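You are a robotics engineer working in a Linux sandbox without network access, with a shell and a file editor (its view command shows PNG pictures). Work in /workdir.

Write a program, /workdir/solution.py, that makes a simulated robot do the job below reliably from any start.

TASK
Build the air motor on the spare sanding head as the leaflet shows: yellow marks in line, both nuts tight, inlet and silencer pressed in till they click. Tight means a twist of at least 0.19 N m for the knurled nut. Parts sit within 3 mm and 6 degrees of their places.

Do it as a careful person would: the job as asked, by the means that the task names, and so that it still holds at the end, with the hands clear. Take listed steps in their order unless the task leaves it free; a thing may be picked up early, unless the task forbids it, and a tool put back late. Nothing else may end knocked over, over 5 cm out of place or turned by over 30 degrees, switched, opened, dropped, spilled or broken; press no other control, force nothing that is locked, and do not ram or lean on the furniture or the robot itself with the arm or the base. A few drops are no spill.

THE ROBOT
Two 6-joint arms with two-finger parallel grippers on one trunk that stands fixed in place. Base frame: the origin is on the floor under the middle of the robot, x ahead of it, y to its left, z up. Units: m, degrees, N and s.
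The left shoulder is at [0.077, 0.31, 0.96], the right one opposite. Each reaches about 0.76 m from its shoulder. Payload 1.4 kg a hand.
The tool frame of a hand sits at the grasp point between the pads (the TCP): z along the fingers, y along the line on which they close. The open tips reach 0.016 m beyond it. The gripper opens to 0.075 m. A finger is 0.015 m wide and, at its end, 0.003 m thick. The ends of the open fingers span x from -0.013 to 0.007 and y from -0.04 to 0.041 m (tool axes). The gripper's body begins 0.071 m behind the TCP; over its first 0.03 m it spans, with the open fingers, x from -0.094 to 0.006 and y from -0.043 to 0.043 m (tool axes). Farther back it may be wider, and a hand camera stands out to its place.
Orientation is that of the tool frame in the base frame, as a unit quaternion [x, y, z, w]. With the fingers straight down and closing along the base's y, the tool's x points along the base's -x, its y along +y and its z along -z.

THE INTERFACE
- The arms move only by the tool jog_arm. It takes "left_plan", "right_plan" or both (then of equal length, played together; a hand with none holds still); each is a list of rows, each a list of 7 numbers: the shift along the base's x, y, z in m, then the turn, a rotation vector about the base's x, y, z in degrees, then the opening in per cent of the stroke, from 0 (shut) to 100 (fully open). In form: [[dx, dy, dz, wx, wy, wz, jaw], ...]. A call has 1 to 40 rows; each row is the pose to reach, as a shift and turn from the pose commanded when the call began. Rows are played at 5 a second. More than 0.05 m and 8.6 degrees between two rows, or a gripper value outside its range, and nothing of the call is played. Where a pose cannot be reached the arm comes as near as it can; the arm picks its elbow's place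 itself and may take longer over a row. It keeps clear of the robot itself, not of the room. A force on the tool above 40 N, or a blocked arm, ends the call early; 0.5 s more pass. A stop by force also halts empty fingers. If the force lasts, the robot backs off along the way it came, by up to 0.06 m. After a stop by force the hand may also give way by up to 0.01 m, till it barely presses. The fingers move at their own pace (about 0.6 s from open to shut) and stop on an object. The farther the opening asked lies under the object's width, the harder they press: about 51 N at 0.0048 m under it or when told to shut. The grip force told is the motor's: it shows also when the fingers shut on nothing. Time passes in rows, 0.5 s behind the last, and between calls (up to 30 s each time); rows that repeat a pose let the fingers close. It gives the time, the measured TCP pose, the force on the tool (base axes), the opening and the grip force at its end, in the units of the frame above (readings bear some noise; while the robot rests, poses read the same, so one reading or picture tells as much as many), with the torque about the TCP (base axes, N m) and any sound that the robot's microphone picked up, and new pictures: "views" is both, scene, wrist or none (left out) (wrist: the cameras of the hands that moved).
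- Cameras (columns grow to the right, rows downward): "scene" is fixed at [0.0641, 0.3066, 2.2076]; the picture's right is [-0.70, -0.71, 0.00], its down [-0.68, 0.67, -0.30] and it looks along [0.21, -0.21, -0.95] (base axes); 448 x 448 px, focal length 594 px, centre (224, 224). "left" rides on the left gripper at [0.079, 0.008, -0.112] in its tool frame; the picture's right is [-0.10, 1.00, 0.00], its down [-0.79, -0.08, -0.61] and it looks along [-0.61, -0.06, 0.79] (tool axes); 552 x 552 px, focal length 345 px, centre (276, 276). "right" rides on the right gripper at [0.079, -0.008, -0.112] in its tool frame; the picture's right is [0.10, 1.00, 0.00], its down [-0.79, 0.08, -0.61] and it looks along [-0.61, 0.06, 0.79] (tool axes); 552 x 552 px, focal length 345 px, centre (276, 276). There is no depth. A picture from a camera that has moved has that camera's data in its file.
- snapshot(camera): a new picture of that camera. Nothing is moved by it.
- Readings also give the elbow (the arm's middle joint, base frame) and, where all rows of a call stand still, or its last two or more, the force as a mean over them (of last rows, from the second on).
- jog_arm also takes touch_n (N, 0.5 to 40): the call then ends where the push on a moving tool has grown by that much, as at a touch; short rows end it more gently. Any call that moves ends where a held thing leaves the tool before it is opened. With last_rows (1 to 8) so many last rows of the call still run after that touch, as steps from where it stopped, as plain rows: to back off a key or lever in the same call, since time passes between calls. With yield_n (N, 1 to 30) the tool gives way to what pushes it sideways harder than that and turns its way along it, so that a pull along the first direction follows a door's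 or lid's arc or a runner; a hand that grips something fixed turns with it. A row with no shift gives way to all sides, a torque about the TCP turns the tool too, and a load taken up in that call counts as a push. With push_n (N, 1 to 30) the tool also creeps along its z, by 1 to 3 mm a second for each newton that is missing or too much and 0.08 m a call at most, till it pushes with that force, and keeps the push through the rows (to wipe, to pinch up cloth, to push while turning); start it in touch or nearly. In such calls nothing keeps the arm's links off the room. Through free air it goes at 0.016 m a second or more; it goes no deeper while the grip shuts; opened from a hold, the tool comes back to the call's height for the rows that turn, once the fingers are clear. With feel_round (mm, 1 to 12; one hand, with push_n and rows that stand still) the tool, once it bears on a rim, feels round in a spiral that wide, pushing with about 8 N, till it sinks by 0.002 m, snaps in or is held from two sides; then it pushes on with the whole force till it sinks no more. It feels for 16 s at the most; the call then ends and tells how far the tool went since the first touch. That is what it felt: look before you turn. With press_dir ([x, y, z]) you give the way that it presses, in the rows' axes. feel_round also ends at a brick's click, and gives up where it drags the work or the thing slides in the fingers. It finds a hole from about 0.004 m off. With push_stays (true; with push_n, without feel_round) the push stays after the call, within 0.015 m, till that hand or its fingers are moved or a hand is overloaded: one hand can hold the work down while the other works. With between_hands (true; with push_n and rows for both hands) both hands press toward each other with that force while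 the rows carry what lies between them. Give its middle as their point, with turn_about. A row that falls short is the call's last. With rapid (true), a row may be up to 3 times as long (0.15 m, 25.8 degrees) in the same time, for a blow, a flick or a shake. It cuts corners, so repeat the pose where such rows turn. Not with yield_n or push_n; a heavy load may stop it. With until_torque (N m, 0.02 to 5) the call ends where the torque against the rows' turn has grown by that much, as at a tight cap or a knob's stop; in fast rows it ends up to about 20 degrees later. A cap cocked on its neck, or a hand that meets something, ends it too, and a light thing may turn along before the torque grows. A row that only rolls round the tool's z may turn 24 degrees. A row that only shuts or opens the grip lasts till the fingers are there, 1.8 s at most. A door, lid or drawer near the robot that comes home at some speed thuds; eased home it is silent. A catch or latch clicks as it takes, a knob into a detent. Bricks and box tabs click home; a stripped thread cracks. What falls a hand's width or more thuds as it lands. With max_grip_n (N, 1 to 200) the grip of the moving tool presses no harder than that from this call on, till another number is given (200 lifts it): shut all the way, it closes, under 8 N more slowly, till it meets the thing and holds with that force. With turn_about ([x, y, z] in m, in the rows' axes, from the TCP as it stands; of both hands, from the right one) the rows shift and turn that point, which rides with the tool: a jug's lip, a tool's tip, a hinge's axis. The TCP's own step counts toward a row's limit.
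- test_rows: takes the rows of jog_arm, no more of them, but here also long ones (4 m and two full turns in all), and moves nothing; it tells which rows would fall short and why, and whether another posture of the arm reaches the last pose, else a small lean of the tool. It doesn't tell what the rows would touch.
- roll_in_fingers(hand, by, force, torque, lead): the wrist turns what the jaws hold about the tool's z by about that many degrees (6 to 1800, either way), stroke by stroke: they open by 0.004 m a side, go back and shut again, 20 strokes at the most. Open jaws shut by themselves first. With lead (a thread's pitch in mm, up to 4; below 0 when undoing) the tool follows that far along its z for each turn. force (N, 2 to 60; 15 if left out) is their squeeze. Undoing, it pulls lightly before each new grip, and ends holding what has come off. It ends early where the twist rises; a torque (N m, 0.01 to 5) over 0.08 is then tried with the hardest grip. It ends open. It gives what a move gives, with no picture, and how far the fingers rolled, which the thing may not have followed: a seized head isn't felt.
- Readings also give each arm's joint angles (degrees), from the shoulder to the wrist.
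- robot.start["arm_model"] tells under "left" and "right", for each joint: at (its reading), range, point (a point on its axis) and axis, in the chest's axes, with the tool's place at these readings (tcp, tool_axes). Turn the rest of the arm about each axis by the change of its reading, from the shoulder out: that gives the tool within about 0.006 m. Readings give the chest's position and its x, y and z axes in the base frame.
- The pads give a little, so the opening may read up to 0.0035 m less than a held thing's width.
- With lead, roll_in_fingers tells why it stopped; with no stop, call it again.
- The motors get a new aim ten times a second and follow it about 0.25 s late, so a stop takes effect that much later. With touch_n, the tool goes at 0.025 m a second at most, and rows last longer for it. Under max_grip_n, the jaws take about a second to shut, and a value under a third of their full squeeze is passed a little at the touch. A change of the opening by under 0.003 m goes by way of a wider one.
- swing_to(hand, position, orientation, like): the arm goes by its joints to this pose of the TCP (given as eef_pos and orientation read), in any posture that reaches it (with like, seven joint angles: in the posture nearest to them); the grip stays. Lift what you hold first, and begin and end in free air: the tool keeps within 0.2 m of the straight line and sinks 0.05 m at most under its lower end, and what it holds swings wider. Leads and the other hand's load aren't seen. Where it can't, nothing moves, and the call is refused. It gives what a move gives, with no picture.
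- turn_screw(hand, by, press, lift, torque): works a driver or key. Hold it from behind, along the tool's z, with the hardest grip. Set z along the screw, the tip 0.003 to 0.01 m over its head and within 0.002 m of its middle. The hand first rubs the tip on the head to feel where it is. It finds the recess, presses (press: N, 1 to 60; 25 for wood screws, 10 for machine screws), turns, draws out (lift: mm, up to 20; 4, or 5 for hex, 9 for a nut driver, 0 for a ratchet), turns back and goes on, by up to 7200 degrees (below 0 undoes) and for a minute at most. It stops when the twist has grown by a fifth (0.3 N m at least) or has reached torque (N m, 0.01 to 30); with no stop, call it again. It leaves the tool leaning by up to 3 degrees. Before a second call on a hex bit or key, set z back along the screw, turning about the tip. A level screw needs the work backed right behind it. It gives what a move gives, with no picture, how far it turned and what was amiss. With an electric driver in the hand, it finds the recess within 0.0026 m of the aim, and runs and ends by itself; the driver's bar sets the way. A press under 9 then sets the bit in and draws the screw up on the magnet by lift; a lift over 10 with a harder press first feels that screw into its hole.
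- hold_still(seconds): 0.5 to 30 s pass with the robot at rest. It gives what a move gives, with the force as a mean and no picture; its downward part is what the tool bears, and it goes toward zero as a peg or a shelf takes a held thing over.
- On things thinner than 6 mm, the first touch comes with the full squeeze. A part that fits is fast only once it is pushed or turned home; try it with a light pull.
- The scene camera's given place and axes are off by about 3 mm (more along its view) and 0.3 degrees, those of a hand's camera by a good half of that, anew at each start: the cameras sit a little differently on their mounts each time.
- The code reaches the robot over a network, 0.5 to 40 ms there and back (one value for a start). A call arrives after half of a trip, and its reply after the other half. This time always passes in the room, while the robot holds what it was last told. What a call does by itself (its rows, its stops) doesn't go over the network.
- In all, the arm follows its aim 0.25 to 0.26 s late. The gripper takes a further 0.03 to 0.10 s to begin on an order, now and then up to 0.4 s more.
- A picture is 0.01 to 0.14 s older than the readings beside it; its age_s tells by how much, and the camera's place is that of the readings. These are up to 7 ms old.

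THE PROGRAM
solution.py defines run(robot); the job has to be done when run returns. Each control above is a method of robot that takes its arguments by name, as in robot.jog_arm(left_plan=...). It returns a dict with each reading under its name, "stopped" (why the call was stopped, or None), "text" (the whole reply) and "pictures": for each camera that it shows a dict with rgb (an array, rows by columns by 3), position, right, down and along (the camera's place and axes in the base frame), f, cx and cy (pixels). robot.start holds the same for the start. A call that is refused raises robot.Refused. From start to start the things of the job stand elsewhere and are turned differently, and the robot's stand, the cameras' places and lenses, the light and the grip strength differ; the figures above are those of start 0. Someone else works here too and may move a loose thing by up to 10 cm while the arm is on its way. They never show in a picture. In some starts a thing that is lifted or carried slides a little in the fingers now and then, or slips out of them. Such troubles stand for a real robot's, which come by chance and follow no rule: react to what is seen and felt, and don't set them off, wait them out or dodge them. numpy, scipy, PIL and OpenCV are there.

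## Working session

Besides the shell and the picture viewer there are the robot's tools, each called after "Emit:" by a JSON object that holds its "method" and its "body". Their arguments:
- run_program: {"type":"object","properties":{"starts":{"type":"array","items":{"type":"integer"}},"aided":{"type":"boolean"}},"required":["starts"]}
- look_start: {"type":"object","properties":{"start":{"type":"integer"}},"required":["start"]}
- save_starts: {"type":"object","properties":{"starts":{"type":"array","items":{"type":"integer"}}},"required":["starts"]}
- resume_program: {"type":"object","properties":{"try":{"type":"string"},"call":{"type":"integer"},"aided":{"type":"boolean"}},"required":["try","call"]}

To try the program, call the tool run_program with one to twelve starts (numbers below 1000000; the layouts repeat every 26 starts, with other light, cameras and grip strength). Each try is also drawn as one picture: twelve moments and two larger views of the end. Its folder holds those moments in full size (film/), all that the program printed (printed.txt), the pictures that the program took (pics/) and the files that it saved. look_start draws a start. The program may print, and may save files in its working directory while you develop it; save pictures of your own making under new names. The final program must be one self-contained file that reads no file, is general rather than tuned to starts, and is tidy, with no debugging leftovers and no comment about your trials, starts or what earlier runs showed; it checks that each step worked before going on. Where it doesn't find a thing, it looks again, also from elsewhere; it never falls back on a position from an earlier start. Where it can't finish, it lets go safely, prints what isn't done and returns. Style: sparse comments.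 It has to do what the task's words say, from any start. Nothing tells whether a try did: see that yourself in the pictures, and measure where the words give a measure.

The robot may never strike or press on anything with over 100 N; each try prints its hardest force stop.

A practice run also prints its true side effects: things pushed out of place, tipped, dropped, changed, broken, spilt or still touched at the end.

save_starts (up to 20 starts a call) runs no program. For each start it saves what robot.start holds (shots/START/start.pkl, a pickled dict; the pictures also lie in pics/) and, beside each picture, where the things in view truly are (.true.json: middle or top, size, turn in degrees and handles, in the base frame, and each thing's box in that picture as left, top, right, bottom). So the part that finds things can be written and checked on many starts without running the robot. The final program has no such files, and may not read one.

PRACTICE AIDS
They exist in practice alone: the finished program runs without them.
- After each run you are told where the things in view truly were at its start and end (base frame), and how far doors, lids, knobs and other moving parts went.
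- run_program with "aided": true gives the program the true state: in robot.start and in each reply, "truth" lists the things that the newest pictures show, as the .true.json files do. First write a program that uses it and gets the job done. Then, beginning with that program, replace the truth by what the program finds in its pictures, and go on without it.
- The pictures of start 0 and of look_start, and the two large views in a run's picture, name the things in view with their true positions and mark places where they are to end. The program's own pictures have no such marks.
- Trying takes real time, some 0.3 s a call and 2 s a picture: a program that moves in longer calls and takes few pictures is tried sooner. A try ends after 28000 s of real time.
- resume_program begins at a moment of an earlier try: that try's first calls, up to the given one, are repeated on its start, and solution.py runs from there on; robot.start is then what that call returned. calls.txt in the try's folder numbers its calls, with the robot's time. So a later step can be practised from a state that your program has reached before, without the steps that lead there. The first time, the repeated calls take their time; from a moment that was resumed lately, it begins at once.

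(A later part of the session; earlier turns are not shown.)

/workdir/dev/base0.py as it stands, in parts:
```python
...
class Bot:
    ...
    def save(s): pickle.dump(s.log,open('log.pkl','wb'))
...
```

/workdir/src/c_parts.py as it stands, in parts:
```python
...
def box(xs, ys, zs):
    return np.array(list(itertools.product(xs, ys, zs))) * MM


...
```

View /workdir/runs/045_start181/film.png

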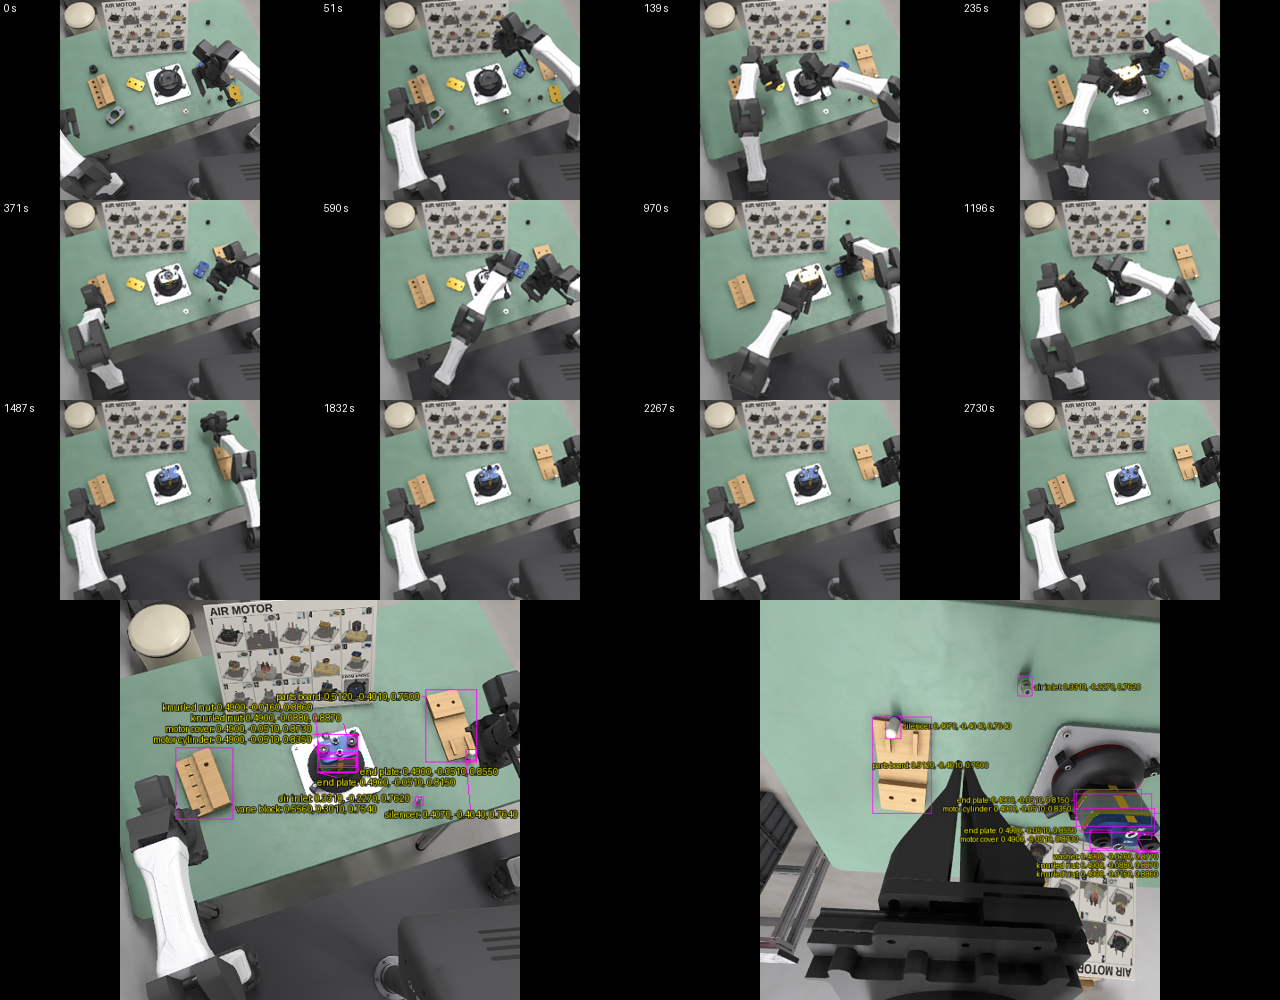

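```bash
cd /workdir; cat src/m_job.py
```

```text
# ---------------------------------------------------------------- the leaflet's steps

THREAD_PITCH, NUT_TWIST = 1.25 * MM, 0.26
PATIENCE = 7
# Rounds of putting a part in: the radii of the rubs and the doubt about the part's pose that is put up with (mm).
ROUNDS = (((3.5, 4.5, 6, 5), 1.9), ((3.5, 4.5, 6, 7.5), 2.3), ((3.5, 4.5, 6, 5, 7.5), 9))


class Option:
    """A loose part as a candidate for a place; scores(fallen) ranks the holds that reach that place."""

    def __init__(self, bench, part, scores):
        self.part, self.scores = part, scores
        self.riders = [t for t in bench.things if t.kind in GRIPS and not t.built and t.middle[2] > part.middle[2] + 3 * MM
                       and part.shape.distance(apply(inv(part.pose), t.cloud - 5 * MM * UP)).min() < -1.5 * MM]
        self.spaces = {arm: bench.space(arm, [part] + self.riders) for arm in bench.arms}
        self.grasp = self.grasp_at(part.pose)
        on_motor = part.middle[2] > bench.head[2, 3] + SEAT * MM
        self.urgency = self.grasp.score * (0.5 if self.riders else 1) + 2 * on_motor - 0.1 * part.pose[0, 3]

    def grasp_at(self, T):
        return direct_grasp(self.part.kind, T, [(score, self.spaces[space.arm], hold) for score, space, hold in self.scores(toppled(T))])


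class Job(Bench):
    def survey(self):
        for arm in sorted(self.arms, key=lambda a: -abs(a.tool[1, 3])):
            arm.swing(posture(arm, *REST))
        left, right = self.arms
        views, self.head = calibrate_on_head(left, *rough_head(left), spread(60, 0, 0, 6))
        views += calibrate_on_head(right, look_round(right), self.head, spread(0, 0, 0, 0))[0]
        self.things = [Thing("head", self.head, HEAD)]
        self.take_stock(views)

    def take_stock(self, views=()):
        """Finds all that is not yet on the motor; while something is missing, it looks from elsewhere and on the head too."""
        def search_chart(chart, any_stance):
            return [kind for kind, (count, *_) in STOCK.items()
                    if not chart.find(kind, count - sum(t.kind == kind for t in chart.things), any_stance)]

        fixed = [t for t in self.things if t.built or t.kind == "head"]
        for variant in range(len(LOOKOUT_CHANGES)):
            for arm in self.arms * (variant > 0 or not views):
                views = [*views, *look_round(arm, variant)] + (look_at_head(arm, self.head) if variant == 1 else [])
                glide(arm, posture(arm, *REST))
            chart = Chart(views)
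            for thing in fixed:
                chart.add(thing)
            missing = search_chart(chart, False)
            if missing and variant:
                found, chart = chart.things, Chart(views)
                for thing in found:
                    chart.add(thing, *[0.2] * (thing in fixed))
                missing = search_chart(chart, True)
            self.things, self.walls = chart.things, np.array([[0, -1, chart.grid[chart.table][:, 1].max() - 0.015]])
            keep_survey(self, views, missing)  #D
            if not missing:
                return

    def read_rotor(self, arms=None):
        """Measures how the rotor is turned and which slots hold a vane. Returns False if a vane lies on top instead."""
        rotor, vanes = self.built("rotor")[0], self.built("vane")
        views = self.views_of_head(rotor, arms)
        for view in views:
            view.screens = [s for s in view.screens if s[0] is not SHAPES["vane"]]
        refit_mate(views, rotor)
        seats = [slot @ shift(14.8 * MM) for slot in slots_of(rotor)]
        inside, between = brown_shares(views, rotor, [any(flat_distance(seat, v.pose) < 9.2 * MM for v in vanes) for seat in seats])
        log('  rotor', round(yaw_of(rotor.pose) / DEG), inside.round(2), between.round(2), keep=(views, rotor, rotor.pose))  #D
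        if between.max() < 0.45:
            self.things = [t for t in self.things if t not in vanes]
            self.things += [Thing("vane", seat, built=True) for seat, brown in zip(seats, inside) if brown > 0.45]
        return between.max() < 0.45

    def recover(self, afresh=False):
        """Draws the hands back after a mishap and, if they are empty, looks where everything is now. Afresh empties them."""
        for arm in sorted(self.arms, key=lambda a: -a.tool[2, 3]):
            self.withdraw(arm)
        for arm in self.arms:
            if afresh:
                self.empty(arm)
        if self.built("cylinder") and len(self.built("plate")) < 2:
            eye = min(self.arms, key=lambda a: a.held is not None)
            self.watch(eye.other, self.at(0, 0, 110)[:3, 3], [eye.other.q], self.built("rotor")[0], 1.0)
            self.read_rotor([eye])
            self.park(eye)
        if not any(arm.held for arm in self.arms):
            self.take_stock()

    def withdraw(self, arm):
        if arm.held and arm.width < grip_width(arm.held.kind, arm.held.pose) - 5 * MM:
            arm.held = None
        arm.force = GRIPS[arm.held.kind].weight * UP if arm.held else np.zeros(3)
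        if not arm.held and arm.width > arm.opening + 2 * MM:
            arm.grip(arm.width + 2 * RELEASE)
        low = self.at(0, 0, STUD_TOP + 45)[2, 3] - apply(arm.tool, FINGERTIP)[2]
        if low > 0:
            arm.go(shift(z=low if flat_distance(arm.tool, self.head) < 0.07 else min(low, 0.06)) @ arm.tool, 0.01)
        self.park(arm)

    def empty(self, arm):
        if arm.held:
            with contextlib.suppress(Lost):
                self.unload(arm)
            self.withdraw(arm)

    def attempt(self, step):
        for mishaps in range(PATIENCE + 1):
            try:
                if mishaps:
                    self.recover(mishaps % 2 == 0)
                return step()
            except Failure as trouble:
                log('TROUBLE', trouble, level=0); dump_state()  #D
                if mishaps == PATIENCE:
                    raise
                print(f"{trouble}; trying again")

    def at(self, x, y, z):
        return self.head @ shift(x * MM, y * MM, z * MM)

    def built(self, kind):
        return [t for t in self.things if t.kind == kind and t.built]

    def free_places(self, part):
        """Places on the table where the part can be put down, the handiest first; one that lay may lie again."""
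        tree = cKDTree(np.vstack([t.cloud[:, :2] for t in self.things if t is not part]))
        poses, reach = [rot_z(yaw * DEG) for yaw in range(0, GRIPS[part.kind].symmetry or 1, 45)], part.shape.reach
        if awry(part):
            poses = [rot_z(yaw * DEG) @ resting(part.shape, turned) for turned in righting(part)[1] for yaw in range(0, 360, 30)]
            reach *= 1.3
        elif part.pose[2, 2] < 0.85:
            poses += [rot_z(yaw * DEG) @ lying(part.shape) for yaw in range(0, 360, 45)]
            reach = np.hypot(reach, part.shape.height / 2)
        front = max(self.head[0, 3] - 0.215 + reach, 0.25)
        grid = np.array(list(itertools.product(np.arange(front, 0.58, 0.02), np.arange(-0.42, 0.43, 0.02))))
        room = tree.query(grid)[0] - reach
        merit = np.minimum(room, 0.06) - 0.06 * norm(grid - part.pose[:2, 3]) - 0.1 * np.abs(grid[:, 0] - 0.42)
        spots = []
        for k in np.argsort(-merit):
            if room[k] > 0.012 and all(norm(grid[k] - spot) > 0.09 for spot in spots):
                spots.append(grid[k])
        return [Place(part.kind, shift(*spot, TABLE_Z) @ T, 15) for spot in spots[:8] for T in poses]

    def plan_detour(self, option, floor):
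        """A grasp and a place on the table from which the part can be taken better."""
        part, best = option.part, (Grasp(floor, None, None, 0), None)
        choice = righting(part)[0] if awry(part) else holds(part.kind, toppled(part.pose))
        picks = [(best_pick(space, part.kind, part.pose, hold), liking, space, hold)
                 for space in option.spaces.values() for hold, liking in choice]
        picks = sorted((p for p in picks if p[0].score > 0), key=lambda p: -p[0].score * p[1])[:36]
        for place in self.free_places(part):
            there = Grasp(0.0, None, None, 0)
            for grasp, liking, space, hold in picks:
                if liking * both(grasp.score, 1.8) > max(there.score, best[0].score / 1.2):
                    score = liking * both(grasp.score, place.best(space, hold)[0])
                    there = max(there, grasp._replace(score=score), key=lambda g: g.score)
            if both(there.score, 2) > best[0].score:
                score = both(there.score, 2 if awry(part) else option.grasp_at(place.pose).score)
                if score > best[0].score:
                    best = there._replace(score=score), place
            if picks and best[0].score > min(1.4, picks[0][0].score):
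                break
        return best

    def put_down(self, arm, place):
        part, hold, drops = arm.held, inv(arm.in_hand), awry(arm.held)
        seat = place.best(self.space(arm), hold, 5)[1]
        if seat is None:
            raise Failure(f"the {part.kind} cannot be put down as it is held")
        self.travel(arm, arm.reach(shift(z=0.04) @ seat @ hold))
        arm.go(shift(z=-6 * MM) @ seat @ hold, 0.006)
        self.let_go(arm, arm.in_hand, 0.05)
        if drops:
            return self.recover()
        part.pose = nudged(seat, gap(part.pose, seat) * [1, 1, 0, 0, 0, 1])
        self.relocate(arm, part, 14 * MM)
        self.park(arm)

    def unload(self, arm):
        """Puts what the hand holds on a free spot of the table; a part that has swung is righted by the table."""
        space, places = self.space(arm), self.free_places(arm.held)
        for swing in (0, -15, 15, -30, 30, -45, 45):
            in_hand = turned_about(arm.in_hand, FINGERTIP, (0, swing * DEG, 0))
            score, place = max(((min(place.best(space, inv(in_hand))[0], 1.4), place) for place in places), key=lambda p: p[0])
            if score > 0:
                arm.in_hand = in_hand
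                break
        self.put_down(arm, place)

    def set_aside(self, part):
        anywhere = Place(part.kind, self.at(0, 0, STUD_TOP + 20))
        scores = functools.lru_cache(None)(lambda fallen: place_scores([self.space(arm) for arm in self.arms], anywhere, fallen))
        grasp, stop = self.plan_detour(Option(self, part, scores), 0.0)
        if not stop:
            raise Failure(f"the {part.kind} cannot be moved out of the way")
        log('ASIDE', part.kind, part.pose[:3, 3].round(3), stop.pose[:2, 3].round(2), grasp.arm.hand, round(grasp.score, 2), level=0)  #D
        self.pick(part, grasp)
        self.put_down(grasp.arm, stop)

    def rake(self, arm, part):
        """Hooks shut fingers over a rim of a part that is out of grasp, and slides it a step towards a better place.

        Returns False if that cannot be done.
        """
        space, tree = self.space(arm, [part]), cKDTree(np.vstack([t.guard[:, :2] for t in self.things if t is not part]))

        def room(points):
            return tree.query(points[:, :2])[0].min()

        level, goal = max(part.shape.height - 8 * MM, 4 * MM) * UP, rake_goal(space, part, room)
        for start, end in pulls(arm, part, goal, room)[:300] if goal is not None else ():
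            hold = rake_hold(space, np.linspace(start, end, 2 + int(norm(end - start) / 0.012)) + level)
            if hold is not None:
                break
        else:
            return False
        log('RAKE', part.kind, part.pose[:2, 3].round(3), round(yaw_of(part.pose) / DEG), start[:2].round(3), end[:2].round(3), (arm.inverse(shift(*(start + level)) @ hold) / DEG).round(), 'expect', pulls.ends[(*end,)][:2, 3].round(3), round(yaw_of(pulls.ends[(*end,)]) / DEG), level=0); self.expect = pulls.ends[(*end,)]  #D
        on_part = apply(inv(part.pose), [start + level, end + level])
        self.travel(arm, arm.reach(shift(*(start + level + 0.04 * UP)) @ hold), MM)
        self.relocate(arm, part, 14 * MM)
        start, end = apply(upright(part.pose), on_part)
        arm.land(shift(*(start + 6 * MM * UP)) @ hold, 0.025)
        arm.force, arm.force_point = -4 * UP, FINGERTIP
        arm.follow([arm.reach(shift(*start) @ hold)] * 2 + arm.line_path(shift(*start) @ hold, shift(*end) @ hold, 4 * MM))
        arm.force = np.zeros(3)
        arm.go(shift(z=part.cloud[:, 2].max() + 0.03 - apply(arm.tool, FINGERTIP)[2]) @ arm.tool)
        self.recover()
        return True

    def fetch(self, place):
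        """Takes up a part so that it can go to the place; if need be, it is first freed, drawn nearer or put down another way."""
        kind = place.kind
        for arm in self.arms:
            if arm.held and arm.held.kind == kind and place.best(self.space(arm), inv(arm.in_hand), 5)[0] > 0:
                return arm
            if arm.held:
                self.unload(arm)
        scores = functools.lru_cache(None)(lambda fallen: place_scores([self.space(arm) for arm in self.arms], place, fallen))
        if not scores(0):
            raise Failure(f"no hand reaches the place of the {kind}")
        detours = 0
        for _ in range(14):
            options = [Option(self, part, scores) for part in self.things if part.kind == kind and not part.built]
            if not options:
                raise Lost(f"no {kind} is to be seen")
            option = max(options, key=lambda o: o.urgency)
            part, grasp = option.part, option.grasp
            near = min(self.arms, key=lambda arm: distance_from(arm, part.middle))
            if option.riders or awry(part):
                self.set_aside((option.riders + [part])[0])
                continue
            far = distance_from(near, part.middle) > FAR and not graspable(option.spaces[near], kind, part.pose, 0.45)
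            if far and kind not in TIPPY and self.rake(near, part):
                continue
            if detours < 2 and grasp.score < min(WORKABLE if kind in (*TIPPY, "washer") or detours else GOOD, 0.8 * scores(0)[0][0]):
                first, stop = self.plan_detour(option, 1.25 * grasp.score)
                if stop:
                    log('DETOUR', kind, part.pose[:3, 3].round(3), stop.pose[:2, 3].round(2), toppled(stop.pose), first.arm.hand, round(first.score, 2), level=0)  #D
                    self.pick(part, first)
                    self.put_down(first.arm, stop)
                    detours += 1
                    continue
            if not grasp.arm:
                break
            log('FETCH', part.kind, part.pose[:3, 3].round(3), grasp.arm.hand, round(grasp.score, 2), 'pitch', round(np.arcsin(-grasp.tool[2, 0]) / DEG), level=0)  #D
            self.pick(part, grasp)
            return grasp.arm
        raise Failure(f"no grasp takes the {kind} to its place")

    def insert(self, place):
        """Fetches a part and leads it into its place, without letting go; if that fails, the other hand watches from elsewhere."""
        arm = self.fetch(place)
        part, hold, space = arm.held, inv(arm.in_hand), self.space(arm)
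        _, seat, drop = place.best(space, hold, 5)
        if seat is None:
            raise Failure(f"the {part.kind} cannot be put in as it is held")
        entry = shift(z=place.entry) @ seat
        on_mate = inv(place.mate.pose) @ entry if place.mate else entry
        postures = [arm.reach(shift(z=z) @ seat @ hold) for z in (place.entry + 3 * MM, drop, place.entry + 0.04)]
        clear = shift(z=max(place.entry + 0.02, self.at(0, 0, STUD_TOP + 14)[2, 3] - seat[2, 3])) @ seat @ hold
        depth = 4.2 * MM if part.kind == "washer" else np.interp(place.entry - drop, (3 * MM, 7 * MM), (0.8 * MM, 3.8 * MM))
        for again, (radii, doubt) in enumerate(ROUNDS):
            self.watch(arm, entry[:3, 3], postures, part, elsewhere=again > 0)
            self.travel(arm, arm.reach(clear))
            arm.land(shift(z=9 * MM) @ entry @ inv(arm.in_hand))
            engaged = self.engage(arm, on_mate, depth, place.mate, radii, doubt * MM)
            if engaged:
                break
            arm.go(shift(z=clear[2, 3] - arm.tool[2, 3]) @ arm.tool)
        else:
            raise Failure(f"the {part.kind} did not go in")
        carried, seat = engaged[0], shift(z=-place.entry) @ engaged[1]
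        if part.kind == "rotor":
            seat[:3, 3] = place.pose[:3, 3]
        self.slide(arm, carried, shift(z=drop) @ seat)
        return arm, carried, seat

    def leave(self, arm, carried):
        part = arm.held
        top = max(self.at(0, 0, STUD_TOP)[2, 3], (arm.tool @ carried)[2, 3] + part.shape.height)
        self.let_go(arm, carried, top + 0.015 - apply(arm.tool, FINGERTIP)[2])
        part.built = True
        return part

    def stack(self, kind, y, z, entry, drops, mate=None):
        place = Place(kind, self.at(0, y, z), entry, drops, mate and self.built(mate)[0])
        arm, carried, seat = self.insert(place)
        return self.leave(arm, carried), place.pose @ rot_z(yaw_of(inv(self.head) @ seat)), place.entry

    def vane_place(self, rotor):
        """The handiest free slot, across from the vane block, and the moves that then bring the next one there."""
        side = -1 if any(t.kind == "block" and t.pose[1, 3] < self.head[1, 3] for t in self.things) else 1
        arm = max(self.arms, key=lambda a: (bool(a.held and a.held.kind == "vane"), SIDE[a.hand] == side))
        choice = [inv(arm.in_hand)] if arm.held and arm.held.kind == "vane" else [hold for hold, _ in holds("vane")]
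        slots = [s for s in slots_of(rotor) if all(flat_distance(s @ shift(15 * MM), v.pose) > 9 * MM for v in self.built("vane"))]
        slots.sort(key=lambda s: abs(wrap(yaw_of(s) + side * 114 * DEG)))
        space, options = self.space(arm), []
        for slot, end in itertools.product(slots, (166, 150, None)):
            angle = wrap(-side * end * DEG - yaw_of(slot)) if end and len(slots) > 1 else 0.0
            turns = [slot @ rot_z(a) @ inv(slot) for a in np.linspace(0, angle, 2 + int(abs(angle) / (4 * DEG)))]
            play = 3.1 + 2.1 * np.cos(yaw_of(inv(self.head) @ slot))
            place = Place("vane", slot @ shift((14.3 + min(play / 2, 1.3)) * MM), 30, (23, 25), rotor, turns[::-8])
            options.append((min(max(place.best(space, hold)[0] for hold in choice), 0.4), place, turns))
        return max(options, key=lambda option: option[0])[1:]

    def vane(self, count):
        """Puts a vane into a free slot, so that there are so many, and with it turns the rotor on to the next slot."""
        if len(self.built("vane")) >= count:
            return
        rotor = self.built("rotor")[0]
        self.built("shaft")[0].pose = shift(*rotor.pose[:2, 3], self.at(0, 0, 58)[2, 3])
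        place, turns = self.vane_place(rotor)
        arm, carried, seat = self.insert(place)
        log('  turn rotor', round(yaw_of(place.pose) / DEG), round(yaw_of(turns[-1]) / DEG))  #D
        arm.follow([arm.reach(shift(z=16 * MM) @ move @ seat @ inv(carried)) for move in turns])
        for thing in [rotor] + self.built("vane"):
            thing.pose = turns[-1] @ thing.pose
        seat, carried = turns[-1] @ seat, self.locate_held(arm, False)
        if arm.held.pose[2, 3] - seat[2, 3] > place.entry - 2.5 * MM:
            raise Failure("the vane came out of its slot")
        vane = self.leave(arm, carried)
        for _ in range(3):
            fit = self.inspect(vane, seat, place.entry)
            height = (vane.pose[2, 3] - seat[2, 3]) * (fit.count > 30 and fit.support > 0.6)
            if not 2.5 * MM < height < 26 * MM:
                break
            self.press(vane, height)
        vane.pose = seat
        if height > 2.5 * MM or not self.read_rotor():
            self.things.remove(vane)
        if len(self.built("vane")) < count:
            raise Lost("the vane is not in its slot")

    def tighten(self, y):
        """Runs a nut down stroke by stroke; near its seat the strokes go in short pieces, till the twist is there."""
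        seat, opening = self.at(0, y, 138), 34 * MM
        nut = min(self.built("nut"), key=lambda t: flat_distance(t.pose, seat))
        arm, hold, last, first = best_sweep([self.space(a, [nut]) for a in self.arms], seat[:3, 3], opening)
        if first - last < 20 * DEG:
            raise Failure("no hand has room to turn the nut")
        height = nut.pose[2, 3] - seat[2, 3]

        def tool(angle, rise=0.0):
            return shift(*seat[:3, 3]) @ shift(z=max(height, 0) + rise) @ rot_z(angle) @ hold

        def arc(a, b):
            return np.linspace(a, b, 2 + int(abs(a - b) / (7.5 * DEG)))[1:]

        self.watch(arm, seat[:3, 3], [arm.reach(tool(a, z)) for a in np.r_[0, np.linspace(first, last, 9)] for z in (0, 0.035)], nut)
        self.travel(arm, arm.reach(tool(0, 0.035)), opening)
        arm.land(tool(0), 0.025)
        angle, idle, squeeze, near = 0.0, [0.06], 34, False
        for stroke in range(70):
            near = near or height < 0.8 * MM
            begin, end = np.clip((first, last), -35 * DEG, 35 * DEG) if near else (first, last)
            arm.follow([arm.reach(tool(a)) for a in arc(angle, begin)], ease=True)
            if stroke % 4 == 3:
                self.inspect(nut, seat, 0.012)
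                height = nut.pose[2, 3] - seat[2, 3]
                near = near and height < 1.5 * MM
            arm.grip(0, squeeze if near else 20)
            arm.force, arm.force_point = -3 * UP * (height > 6.5 * MM), FINGERTIP
            angles, twists = arc(begin, end), []
            for piece in np.array_split(angles, max(len(angles) // 2, 1) if near else 1):
                arm.follow([arm.reach(tool(a)) for a in piece])
                angle = piece[-1]
                twists.append(arm.twist(seat[:3, 3]) - np.median(idle))
                if twists[-1] > NUT_TWIST or arm.width < 0.02 or np.sum(np.greater(twists, NUT_TWIST / 2)) > 2:
                    break
            log('  stroke', stroke, round(height / MM, 1), round((begin - angle) / DEG), np.round(twists, 2), round(np.median(idle), 2), squeeze * near, arm.width)  #D
            tight, resisted = near and twists[-1] > NUT_TWIST, max(twists) > NUT_TWIST / 2 or arm.width < 0.02
            arm.force = np.zeros(3)
            arm.relax()
            arm.grip(opening)
            if tight:
                arm.go(tool(angle, 0.035))
                self.inspect(nut, seat, 0.012)
                if nut.pose[2, 3] - seat[2, 3] > 1.5 * MM:
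                    raise Failure("the nut binds above its seat")
                return
            if resisted:
                near, squeeze = True, min(squeeze + 8 * near, 60)
            else:
                height -= (begin - angle) / (2 * np.pi) * THREAD_PITCH
                idle += [twists[-1] + np.median(idle)] * (not near)
        raise Failure("the nut does not get tight")

    def fitting(self, kind, x):
        def clicked():
            return any("snap" in sound or "click" in sound for sound in arm.heard)

        cover = self.built("cover")[0]
        for arm in self.arms:
            arm.heard.clear()
        arm, carried, seat = self.insert(Place(kind, upright(cover.pose) @ shift(x * MM, 0, 16 * MM), 11, (0,), cover))
        for push in (6, 12, 20, 26):
            if not clicked():
                carried = self.locate_held(arm, True)
                log('  push', push, (gap(arm.held.pose, seat) / U).round(1))  #D
                if arm.held.pose[2, 3] - seat[2, 3] > 8 * MM:
                    raise Failure(f"the {kind} is not in its port")
                arm.force, arm.force_point = -push * UP, carried[:3, 3]
                arm.go(seat @ rot_z(yaw_of(inv(seat) @ arm.held.pose)) @ inv(carried))
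        part = self.leave(arm, carried)
        return None if clicked() else (part, seat @ shift(z=MM), 0.012)

    def carry_out(self, step):
        """Does a step. If it gives back a part and its seat, that is checked, and the step is done again if the part is gone."""
        for _ in range(3):
            placed = self.attempt(step)
            if not placed or self.attempt(functools.partial(self.settle, *placed)):
                return
            log('TROUBLE', placed[0].kind, 'gone', level=-1)  #D
            self.things.remove(placed[0])
            self.recover()
        raise Failure("the part does not stay in its place")

    def steps(self):
        do = functools.partial
        return {
            "lower bearing": do(self.stack, "bearing", 0, 62, 8, (5,)),
            "shaft": do(self.stack, "shaft", 0, 58, 12, (1,)),
            "lower end plate": do(self.stack, "plate", 0, 70, 81, (1, 10, 20)),
            "rotor": do(self.stack, "rotor", 0, 80, 48, (1, 8), "shaft"),
            "cylinder": do(self.stack, "cylinder", 0, 80, 71, (1, 8)),
            **{f"vane {count}": do(self.vane, count) for count in range(1, 6)},
            "upper end plate": do(self.stack, "plate", 0, 110, 41, (1,)),
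            "upper bearing": do(self.stack, "bearing", 0, 120, 8, (1,), "shaft"),
            "cover": do(self.stack, "cover", 0, 120, 31, (1,)),
            "left washer": do(self.stack, "washer", STUD_Y, 136, 15, (9, 10.5)),
            "right washer": do(self.stack, "washer", -STUD_Y, 136, 15, (9, 10.5)),
            "left nut": do(self.stack, "nut", STUD_Y, 145.5, 5.5, (0,)),
            "tightening the left nut": do(self.tighten, STUD_Y),
            "right nut": do(self.stack, "nut", -STUD_Y, 145.5, 5.5, (0,)),
            "tightening the right nut": do(self.tighten, -STUD_Y),
            "inlet": do(self.fitting, "inlet", -16),
            "silencer": do(self.fitting, "silencer", 16),
        }

    def stand_back(self):
        """Empties the hands and takes them clear of the work."""
        for arm in sorted(self.arms, key=lambda a: -a.tool[2, 3]):
            try:
                self.withdraw(arm)
                self.empty(arm)
            except Failure as trouble:
                print(f"the {arm.hand} hand may not be clear: {trouble}")
```

```bash
cd /workdir; cat src/k_hands.py
```

```text
# ---------------------------------------------------------------- handling parts

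class Bench:
    """The two arms and all that stands on the table."""

    def __init__(self, robot):
        self.arms = [Arm(robot, hand) for hand in SIDE]
        self.arms[0].other, self.arms[1].other = self.arms[::-1]
        self.things, self.walls, self.head = [], np.zeros((0, 3)), None

    def space(self, arm, without=(), postures=()):
        away = [a.held for a in self.arms] + list(without)
        return Space(arm, [t for t in self.things if t not in away], self.walls, postures or [posture(arm.other, *REST)])

    def travel(self, arm, q, opening=None, without=()):
        """Goes to a posture; the other arm makes room if it has to."""
        other = arm.other
        arm.opening = arm.opening if opening is None else opening
        width = max(arm.opening, arm.width)
        for last_try in (False, True):
            space = self.space(arm, without, [other.q])
            try:
                if not last_try and space.clearance(q, width) < min(1, self.space(arm, without).clearance(q, width)):
                    raise Failure("the other arm is in the way")
                stops = space.route(arm.q, q, width, 1.5 if last_try else 0)
                break
            except Failure:
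                if last_try:
                    raise
                self.park(other)
        self.run_through(arm, stops)

    def run_through(self, arm, stops):
        path = [q for a, b in zip(stops, stops[1:]) for q in arm.joint_path(a, b, 0.03 if arm.held else 0.04)]
        path.insert(-1, 0.7 * path[-1] + 0.3 * ([stops[0]] + path)[-2])
        arm.trim = np.zeros(3)
        if not arm.follow(path, ease=True) or np.abs(arm.q - stops[-1]).max() > 8 * DEG:
            raise Failure(f"the {arm.hand} arm stopped on its way")

    def park(self, arm):
        rest = posture(arm, *REST)
        if np.abs(arm.q - rest).max() > 5 * DEG:
            self.run_through(arm, self.space(arm, postures=[arm.other.q]).route(arm.q, rest, arm.width, 1.5))

    def look(self, arm, subject):
        """A picture that knows what may hide the subject."""
        view, other = arm.view(), arm.other
        view.screens = screens(view, subject, self.things) + [(hand_shape(other.width), other.tool)]
        return view

    def relocate(self, arm, part, radius):
        """Corrects the pose of a part at rest from a new picture; a hidden part goes by its holder, or stays as it was."""
        view, holder = self.look(arm, part), self.holder(part)
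        if holder:
            fit = fit_resting([view], holder, radius)
            holder = holder if fit.support > 0.4 else None
        if holder:
            for thing in [t for t in self.things if self.holder(t) is holder]:
                thing.pose = fit.pose @ inv(holder.pose) @ thing.pose
            holder.pose = fit.pose
        fit = fit_resting([view], part, radius, bool(holder))
        log('  relocate', part.kind, (gap(fit.pose, part.pose) / U).round(1), round(fit.support, 2), fit.count, keep=([view], part, fit.pose), level=2)  #D
        if fit.count >= 10 and fit.support > 0.45:
            part.pose = fit.pose
        elif fit.count >= 20 and not (holder and fit.support > 0.1):
            raise Lost(f"the {part.kind} is not where it was")

    def holder(self, part):
        """The block or board that a part rests on, if any."""
        for thing in self.things:
            if thing.kind in ("block", "board") and thing is not part and part.pose[2, 3] > thing.pose[2, 3] + 3 * MM:
                if thing.shape.distance(apply(inv(thing.pose), [part.pose[:3, 3]]))[0] < 4 * MM:
                    return thing
        return None

    def pick(self, part, grasp):
        arm, grip, hold = grasp.arm, GRIPS[part.kind], inv(part.pose) @ grasp.tool
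        width = grip_width(part.kind, part.pose)
        rise = max(0.035, part.cloud[:, 2].max() + 0.02 - apply(grasp.tool, FINGERTIP)[2])
        thickness, beside_rib = np.ptp(part.cloud[:, 2]), apply(grasp.tool, FINGERTIP)[2] < part.cloud[:, 2].min()

        def over_ground(tool):
            return apply(tool, hand_shape(grasp.opening).corners)[:, 2].min() - part.cloud[:, 2].min() + RIB * MM * beside_rib

        thin, flush = thickness < 0.012, thickness < 4 * MM and self.space(arm, [part]).grounded(grasp.tool, grasp.opening)
        if flush:
            hold = inv(part.pose) @ shift(z=2.2 * MM - over_ground(grasp.tool)) @ grasp.tool
        self.travel(arm, arm.reach(shift(z=rise) @ grasp.tool), grasp.opening)
        self.relocate(arm, part, 14 * MM)
        arm.land(shift(z=2 * MM * thin) @ part.pose @ hold, rise - 0.01)
        for attempt in range(6):
            if attempt < 2:
                self.relocate(arm, part, 4 * MM)
                sight = part.middle - apply(arm.tool, arm.mount[:3, 3])
            miss = apply(part.pose @ hold, FINGERTIP) - apply(arm.tool, FINGERTIP)
            log('  pick miss', (miss / MM).round(1), (gap(part.pose @ hold, arm.tool)[3:] / DEG).round(1))  #D
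            if attempt == 5 or max(norm(miss[:2]) / 1.7, abs(miss[2]) / (0.7 if thin and not flush else 1.5)) < (1 + 0.25 * attempt) * MM:
                break
            arm.land(part.pose @ hold)
        if flush:
            arm.grip(width + 8 * MM)
            arm.force, arm.force_point = -2.5 * UP, FINGERTIP
            arm.go(shift(z=-4 * MM) @ part.pose @ hold, 2 * MM)
            log('  touch', round(over_ground(arm.tool) / MM, 1), unit(sight).round(2))  #D
            part.pose = shift(*(unit(sight) * np.clip(over_ground(arm.tool) / unit(sight)[2], -5 * MM, 5 * MM))) @ part.pose
        if flush and beside_rib:
            arm.force = np.zeros(3)
            arm.go(shift(z=1.2 * MM) @ arm.tool, ease=True)
        arm.grip(0, grip.squeeze + 10 * flush)
        arm.force = np.zeros(3)
        log('  width', round(arm.width / MM, 1), round(over_ground(arm.tool) / MM, 1), arm.reply[arm.hand + '_finger_force'])  #D
        if abs(arm.width + 1.2 * MM - width) > min(3.2 * MM, 0.4 * width):
            arm.grip(grasp.opening)
            arm.go(shift(z=rise) @ arm.tool)
            raise Lost(f"the fingers missed the {part.kind}")
        arm.in_hand = inv(arm.tool) @ part.pose
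        arm.in_hand[1, 3] = inv(hold)[1, 3]
        arm.held, arm.force, arm.force_point = part, grip.weight * UP, apply(inv(arm.tool), part.middle)
        arm.go(shift(z=0.04) @ arm.tool, 0.01)

    def watch(self, arm, point, postures, part, slope=0.6, elsewhere=False):
        """Brings the other hand's camera to where it sees the point from the side while the arm works there."""
        eye = arm.other
        space, tool = self.space(eye, [part], postures), arm.forward(postures[0])
        sight, present = (unit(point - apply(T, a.mount[:3, 3])) for T, a in ((tool, arm), (eye.tool, eye)))
        screens = [(hand_shape(GRIPS[part.kind].width * MM), inv(tool)), (STUDS, inv(self.head))]
        screens += [(t.shape, inv(t.pose)) for t in self.things if t.built and t.cloud[:, 2].max() > point[2] + 4 * MM]
        small = part.kind in ("vane", "washer")

        def merit(camera):
            ray, distance = unit(point - camera[:3, 3]), norm(point - camera[:3, 3])
            across = unit(np.cross(UP, ray)) * (7 if small else 10)
            heights = (4,) if part.kind == "washer" else (2, 9, 16)
            probes = point + MM * np.array([a * across + z * UP for a in (-1, -0.6, -0.25, 0, 0.25, 0.6, 1) for z in heights])
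            hidden = np.any([shape.hides(apply(into, camera[:3, 3]), apply(into, probes), 0) for shape, into in screens], axis=0)
            backed = STUDS.hides(apply(inv(self.head), point + ray), apply(inv(self.head), probes), 0)
            return (1.5 * min(norm(np.cross(ray, sight)), 0.85) - (3 if small else 1.5) * hidden.mean() - 0.4 * backed.mean()
                    - 0.9 * abs(ray[2] + slope) - 3 * distance - 2 * norm(ray - camera[:3, 2]) ** 2
                    - 5 * elsewhere * max(0.2 - abs(np.cross(ray, present)[2]), 0))

        found, towards = [], heading(eye, point)
        for yaw, pitch, distance, aim in itertools.product(range(-78, 79, 6), (-8, 4, 14, 24, 34), (0.21, 0.24, 0.28, 0.33, 0.39), (0, 0.2)):
            R = tool_turn(towards + yaw * DEG, pitch * DEG)
            T = shift(*(point - apply(R @ eye.mount, distance * np.array([0, -aim, 1])))) @ R
            q = eye.inverse(T)
            if eye.margin(q) > 0:
                found.append((merit(T @ eye.mount) - 3 * max(STEADY_ELBOW - q[2], 0), q))
        found.append((merit(eye.tool @ eye.mount) + (0.12 if eye.opening == FULL_OPENING else -9), eye.q))
        for _, q in sorted(found, key=lambda f: -f[0]):
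            if space.clearance(q, FULL_OPENING) > 2:
                if np.abs(q - eye.q).max() > 0:
                    self.travel(eye, q, FULL_OPENING)
                return
        self.park(eye)

    def views_of_head(self, subject, arms=None):
        """Pictures from both hands, their cameras placed by what they see of the head."""
        views = []
        for arm in arms or self.arms:
            view = self.look(arm, subject)
            screens = view.screens
            view.screens = [s for s in screens if s[0] is not HEAD] + [(subject.shape, subject.pose)]
            place_camera(view, self.head)
            view.screens = [(shape, shift(z=-1.2 * MM) @ T) for shape, T in screens]
            views.append(view)
        return views

    def locate_held(self, arm, loose, mate=None):
        """Measures where the held part and its mate are."""
        part = arm.held
        part.pose = arm.tool @ arm.in_hand
        views = self.views_of_head(part)
        own = views[self.arms.index(arm)]
        fit = fit_held(views, part.shape, own, arm.in_hand, loose)
        if not loose and (fit.support < 0.75 or fit.surprise > 1.5):
            fit = max(fit, fit_held(views, part.shape, own, arm.in_hand, True), key=lambda f: f.support)
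        log('  held', (gap(inv(own.tool) @ fit.pose, arm.in_hand) / U).round(1), round(fit.support, 2), fit.count, keep=(views, part, fit.pose), level=2)  #D
        if fit.support < 0.35:
            raise Lost(f"the {part.kind} is not seen in the fingers")
        part.pose, arm.in_hand = fit.pose, inv(own.tool) @ fit.pose
        part.doubt = np.sqrt(np.linalg.eigvalsh(fit.covariance[:3, :3]).max())
        if mate:
            for view in views:
                view.screens = [s for s in view.screens if s[0] is not mate.shape] + [(part.shape, part.pose)]
            refit_mate(views, mate)
        return inv(arm.tool) @ fit.pose

    def engage(self, arm, entry, depth, mate, radii, doubt):
        """Lines the held part up over the entry (given on the mate, if there is one) and rubs it in, once for each radius.

        Returns how the part is carried and where the entry is; None if the part stays out or its pose is in more doubt than that.
        """
        part = arm.held
        if mate and mate.kind == "shaft":
            entry = shift(*-entry[:2, 3]) @ entry
        for attempt, radius in enumerate([*radii, None]):
            carried = self.locate_held(arm, attempt == 0, mate)
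            goal = upright(mate.pose @ entry) if mate else entry
            if not GRIPS[part.kind].symmetry:
                goal = goal @ rot_z(yaw_of(inv(goal) @ part.pose))
            miss = gap(goal, part.pose)
            log(' engage', (miss / U).round(1), round(part.doubt / MM, 1))  #D
            if miss[2] > depth and norm(miss[:2]) < min(1.5 * MM + 1.2 * miss[2], (3.5 if part.kind == "nut" else 8) * MM):
                return carried, goal
            if norm(miss[3:]) > 10 * DEG and self.space(arm).clearance(arm.reach(goal @ inv(carried)), arm.width, footing=True) < 0.1:
                raise Failure(f"the {part.kind} has swung too far in the fingers")
            if not radius or part.doubt > doubt:
                return None
            if attempt or norm(miss[3:]) > 1.5 * DEG or norm(miss[:2]) > 4 * MM:
                arm.land(shift(z=5 * MM) @ goal @ inv(carried))
            push, roundness = {"bearing": (1.3, 1), "washer": (1.8, 0.5)}.get(part.kind, (2.5, 1))
            arm.rub(goal @ inv(carried), radius * MM, push, (-1) ** attempt, roundness)

    def slide(self, arm, carried, goal):
        """Leads the engaged part straight down to the goal. Returns how far it stays short of it."""
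        part = arm.held
        if not GRIPS[part.kind].symmetry:
            goal = goal @ rot_z(yaw_of(inv(goal) @ part.pose))
        stalls = 0
        while True:
            height = (arm.tool @ carried)[2, 3] - goal[2, 3]
            if height < 2 * MM or stalls > 1:
                return height
            aim = max(height - 0.022, 0)
            start, end = (shift(z=z) @ goal @ inv(carried) for z in (height, aim))
            arm.follow(arm.line_path(start, end, 0.005))
            if (arm.tool @ carried)[2, 3] - goal[2, 3] > aim + 3 * MM:
                arm.shake()
            log('  slide', (gap(arm.tool @ carried, goal) / U).round(1), round(aim / MM))  #D
            stalls += (arm.tool @ carried)[2, 3] - goal[2, 3] > height - 2 * MM

    def let_go(self, arm, carried, rise):
        """Eases the arm, opens the fingers and draws them straight up. A part that leans gets room to fall."""
        part = arm.held
        widest = 0.8 * GRIPS[part.kind].width * MM if awry(part) else 10 * MM
        arm.force = np.zeros(3)
        arm.relax()
        part.pose = arm.tool @ carried
        space, width = self.space(arm), grip_width(part.kind, part.pose)
        plays = [play for play in (min(widest, FULL_OPENING - width), 6 * MM) if space.clearance(arm.q, width + play, footing=True) > 0.9]
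        arm.grip(width + max(plays + [RELEASE]))
        arm.held = None
        arm.go(shift(z=rise) @ arm.tool, 0.015)

    def inspect(self, part, seat, highest, arms=None):
        """Measures how a part that was let go lies over its seat: shift and turn."""
        views = self.views_of_head(part, arms)
        fit = fit_seated(views, part, seat, highest)
        log('  inspect', (gap(fit.pose, seat) / U).round(1), round(fit.support, 2), fit.count, keep=(views, part, fit.pose))  #D
        part.pose = fit.pose
        return fit

    def press(self, part, depth):
        """Bears on the high side of a part with shut fingers."""
        spots = PRESS_RADII.get(part.kind, 0) * MM * np.array([[np.cos(a), np.sin(a), 0] for a in np.arange(12) * np.pi / 6])
        spots[:, 2] = [max(p.z1 for p in part.shape.solids if p.flat_gap(apply(p.into, spot)) < 0) for spot in spots]
        spots = np.unique(apply(part.pose, spots), axis=0)
        spots = spots[spots[:, 2] > spots[:, 2].max() - max(0.4 * MM, 0.2 * np.ptp(spots[:, 2]))]
        spaces = [self.space(arm, [part]) for arm in self.arms]
        touch, spot = max(((best_touch(spaces, [s + 0.02 * UP, s - min(depth, 6 * MM) * UP]), s) for s in spots), key=lambda t: t[0].score)
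        arm = touch.arm
        if not arm:
            raise Failure(f"no hand can press the {part.kind} down")
        log('  PRESS', part.kind, arm.hand, round(touch.score, 2), round(depth / MM, 1), level=0)  #D
        on = shift(*spot) @ touch.tool
        above = shift(z=max(0.03, self.at(0, 0, STUD_TOP + 15)[2, 3] - spot[2])) @ on
        self.watch(arm, spot, [arm.reach(on), arm.reach(above)], part)
        self.travel(arm, arm.reach(above), MM)
        arm.land(shift(z=5 * MM) @ on, above[2, 3] - on[2, 3] - 0.015)
        arm.force_point = FINGERTIP
        arm.rub(shift(z=-min(depth, 4 * MM)) @ on, 3 * MM, 2.5)
        arm.go(above)

    def settle(self, part, seat, highest):
        """Makes sure that a part that was let go lies on its seat, and presses it there if it hangs.

        Returns False if the part is not there at all.
        """
        proof = 0.6 if part.kind == "washer" else 0.45
        for attempt in range(6):
            seen = self.inspect(part, seat, highest).support > proof
            for arm in self.arms:
                if not seen:
                    self.park(arm)
                    self.watch(arm, apply(seat, part.shape.height * UP), [arm.q], part)
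                    seen = self.inspect(part, seat, highest, [arm.other]).support > proof - 0.05
            if not seen:
                return False
            height, slack = part.pose[2, 3] - seat[2, 3], (1.7 + 0.25 * attempt) * MM
            if height < slack and tilt_of(part.pose) * part.shape.reach < slack:
                part.pose = shift(z=-height) @ (part.pose if part.kind == "shaft" else upright(part.pose))
                return True
            self.press(part, max(height, 0))
        raise Failure(f"the {part.kind} does not go down to its seat")
```

```bash
cd /workdir; awk '$2>1300 && $2<1850' runs/045_start181/calls.txt | awk '{printf "%s:%s:%s ", $1,int($2),substr($4,1,2)} END{print ""}' | fold -w 220 | head -30; ls runs/045_start181/pics | grep png | sed -n '380,480p' | tr '\n' ' '; cat runs/045_start181/pics/$(ls runs/045_start181/pics | grep json | sed -n 400p)
```

```text
691:1303:jo 692:1304:jo 693:1305:jo 694:1310:jo 695:1311:jo 696:1316:jo 697:1317:jo 698:1318:jo 699:1323:jo 700:1324:jo 701:1329:jo 702:1330:jo 703:1331:jo 704:1336:jo 705:1338:jo 706:1342:jo 707:1343:jo 708:1344:jo 709:
1349:jo 710:1349:sn 711:1349:sn 712:1351:jo 713:1356:jo 714:1357:jo 715:1358:jo 716:1362:jo 717:1363:jo 718:1365:jo 719:1366:jo 720:1367:jo 721:1369:jo 722:1370:jo 723:1371:jo 724:1372:jo 725:1375:jo 726:1376:jo 727:1378
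:jo 728:1379:jo 729:1380:jo 730:1382:jo 731:1383:jo 732:1384:jo 733:1385:jo 734:1388:jo 735:1389:jo 736:1390:jo 737:1392:jo 738:1393:jo 739:1394:jo 740:1396:jo 741:1397:jo 742:1398:jo 743:1399:jo 744:1399:sn 745:1399:sn 
746:1408:jo 747:1410:ho 748:1410:sn 749:1412:jo 750:1414:ho 751:1419:jo 752:1421:jo 753:1424:jo 754:1427:jo 755:1431:jo 756:1433:jo 757:1433:sn 758:1434:jo 759:1434:sn 760:1436:jo 761:1436:sn 762:1438:jo 763:1438:sn 764:
1440:jo 765:1440:sn 766:1441:jo 767:1441:sn 768:1443:jo 769:1443:sn 770:1444:jo 771:1444:sn 772:1447:jo 773:1448:jo 774:1448:sn 775:1450:jo 776:1450:sn 777:1451:jo 778:1451:sn 779:1453:jo 780:1453:sn 781:1455:jo 782:1455
:sn 783:1457:jo 784:1457:sn 785:1458:jo 786:1458:sn 787:1460:jo 788:1460:sn 789:1462:jo 790:1487:jo 791:1489:ho 792:1489:sn 793:1492:jo 794:1494:ho 795:1498:jo 796:1500:jo 797:1502:jo 798:1507:jo 799:1509:jo 800:1509:sn 
801:1510:jo 802:1510:sn 803:1512:jo 804:1512:sn 805:1513:jo 806:1513:sn 807:1516:jo 808:1516:sn 809:1517:jo 810:1517:sn 811:1519:jo 812:1519:sn 813:1520:jo 814:1520:sn 815:1523:jo 816:1524:jo 817:1524:sn 818:1526:jo 819:
1526:sn 820:1527:jo 821:1527:sn 822:1529:jo 823:1529:sn 824:1531:jo 825:1531:sn 826:1533:jo 827:1533:sn 828:1534:jo 829:1534:sn 830:1536:jo 831:1536:sn 832:1538:jo 833:1563:jo 834:1565:ho 835:1565:sn 836:1568:jo 837:1570
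:ho 838:1575:jo 839:1577:jo 840:1579:jo 841:1583:jo 842:1585:jo 843:1585:sn 844:1586:jo 845:1586:sn 846:1588:jo 847:1588:sn 848:1589:jo 849:1589:sn 850:1592:jo 851:1592:sn 852:1593:jo 853:1593:sn 854:1595:jo 855:1595:sn 
856:1596:jo 857:1596:sn 858:1599:jo 859:1600:jo 860:1600:sn 861:1602:jo 862:1602:sn 863:1603:jo 864:1603:sn 865:1605:jo 866:1605:sn 867:1607:jo 868:1607:sn 869:1609:jo 870:1609:sn 871:1610:jo 872:1610:sn 873:1612:jo 874:
1612:sn 875:1614:jo 876:1639:jo 877:1641:ho 878:1641:sn 879:1643:jo 880:1645:ho 881:1650:jo 882:1652:jo 883:1654:jo 884:1658:jo 885:1660:jo 886:1660:sn 887:1662:jo 888:1662:sn 889:1663:jo 890:1663:sn 891:1665:jo 892:1665
:sn 893:1667:jo 894:1667:sn 895:1669:jo 896:1669:sn 897:1670:jo 898:1670:sn 899:1672:jo 900:1672:sn 901:1674:jo 902:1675:jo 903:1675:sn 904:1677:jo 905:1677:sn 906:1679:jo 907:1679:sn 908:1680:jo 909:1680:sn 910:1683:jo 
911:1683:sn 912:1684:jo 913:1684:sn 914:1686:jo 915:1686:sn 916:1687:jo 917:1687:sn 918:1690:jo 919:1712:jo 920:1712:sn 921:1714:jo 922:1714:sn 923:1715:jo 924:1715:sn 925:1717:jo 926:1717:sn 927:1719:jo 928:1719:sn 929:
1721:jo 930:1721:sn 931:1722:jo 932:1722:sn 933:1724:jo 934:1724:sn 935:1726:jo 936:1728:jo 937:1728:sn 938:1729:jo 939:1729:sn 940:1731:jo 941:1731:sn 942:1733:jo 943:1733:sn 944:1735:jo 945:1735:sn 946:1736:jo 947:1736
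:sn 948:1738:jo 949:1738:sn 950:1739:jo 951:1739:sn 952:1742:jo 953:1767:jo 954:1767:sn 955:1770:jo 956:1770:sn 957:1772:jo 958:1774:jo 959:1778:jo 960:1783:jo 961:1785:jo 962:1785:sn 963:1785:sn 964:1787:jo 965:1790:jo 
966:1791:sw 967:1792:sw 968:1795:jo 969:1797:jo 970:1800:jo 971:1802:jo 972:1802:sn 973:1803:jo 974:1803:sn 975:1805:jo 976:1805:sn 977:1806:jo 978:1806:sn 979:1809:jo 980:1809:sn 981:1810:jo 982:1810:sn 983:1812:jo 984:
1812:sn 985:1814:jo 986:1814:sn 987:1816:jo 988:1817:jo 989:1817:sn 990:1819:jo 991:1819:sn 992:1820:jo 993:1821:sn 994:1822:jo 995:1822:sn 996:1824:jo 997:1824:sn 998:1826:jo 999:1826:sn 1000:1827:jo 1001:1827:sn 1002:1
829:jo 1003:1829:sn 1004:1831:jo 1005:1849:jo 1006:1849:sn 
260_left.png 262_left.png 269_left.png 270_right.png 273_left.png 274_right.png 278_left.png 279_right.png 284_left.png 285_right.png 292_right.png 297_left.png 298_right.png 302_left.png 303_right.png 305_left.png 306_right.png 310_left.png 311_right.png 312_left.png 313_right.png 315_left.png 317_left.png 319_left.png 327_left.png 328_right.png 331_left.png 332_right.png 335_left.png 336_right.png 341_left.png 342_right.png 345_left.png 346_right.png 354_left.png 355_right.png 359_left.png 360_right.png 364_left.png 365_right.png 369_left.png 370_right.png 372_left.png 373_right.png 377_left.png 378_right.png 379_left.png 380_right.png 382_left.png 384_left.png 390_left.png 391_right.png 394_left.png 395_right.png 398_left.png 399_right.png 402_left.png 403_right.png 405_left.png 406_right.png 410_left.png 411_right.png 412_left.png 413_right.png 416_left.png 418_left.png 420_left.png 426_left.png 427_right.png 430_left.png 431_right.png 433_left.png 434_right.png 438_left.png 439_right.png 440_left.png 441_right.png 444_left.png 446_left.png 448_left.png 456_left.png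 459_right.png 461_right.png 463_right.png 476_left.png 479_left.png 481_left.png 483_left.png 485_left.png 487_left.png 489_left.png 491_left.png 493_left.png 496_right.png 499_right.png 501_right.png 503_right.png 505_right.png 507_right.png 509_right.png 511_right.png {"position": [0.308, -0.3288, 0.9522], "right": [-0.8393, 0.5414, -0.0496], "down": [0.1248, 0.2806, 0.9516], "along": [0.5291, 0.7925, -0.3032], "f": 345.1, "cx": 276.0, "cy": 276.0, "age_s": 0.123}
```

```bash
cd /workdir; cat > dev/sheet.py <<'E'
import sys,glob,os
from PIL import Image,ImageDraw
run=sys.argv[1]; opt=dict(a.split('=') for a in sys.argv[2:] if '=' in a); calls=[a for a in sys.argv[2:] if '=' not in a]
size=int(opt.get('size',400)); cols=int(opt.get('cols',3)); box=opt.get('box')
fs=[f for c in calls for f in sorted(glob.glob(f'/workdir/runs/{run}/pics/{int(c):03d}_*.png'))]
im=Image.new('RGB',(size*cols,size*((len(fs)+cols-1)//cols)))
for k,f in enumerate(fs):
    p=Image.open(f).convert('RGB')
    if box: p=p.crop(tuple(map(int,box.split(','))))
    p=p.resize((size,size),Image.LANCZOS); ImageDraw.Draw(p).text((4,4),os.path.basename(f),fill=(255,0,0)); im.paste(p,(size*(k%cols),size*(k//cols)))
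im.save('/workdir/view/a.png')
E
python3 dev/sheet.py 045_start181 748 792 835 878 954 956 962 963 1006 size=420
```

```text
(no output)
```

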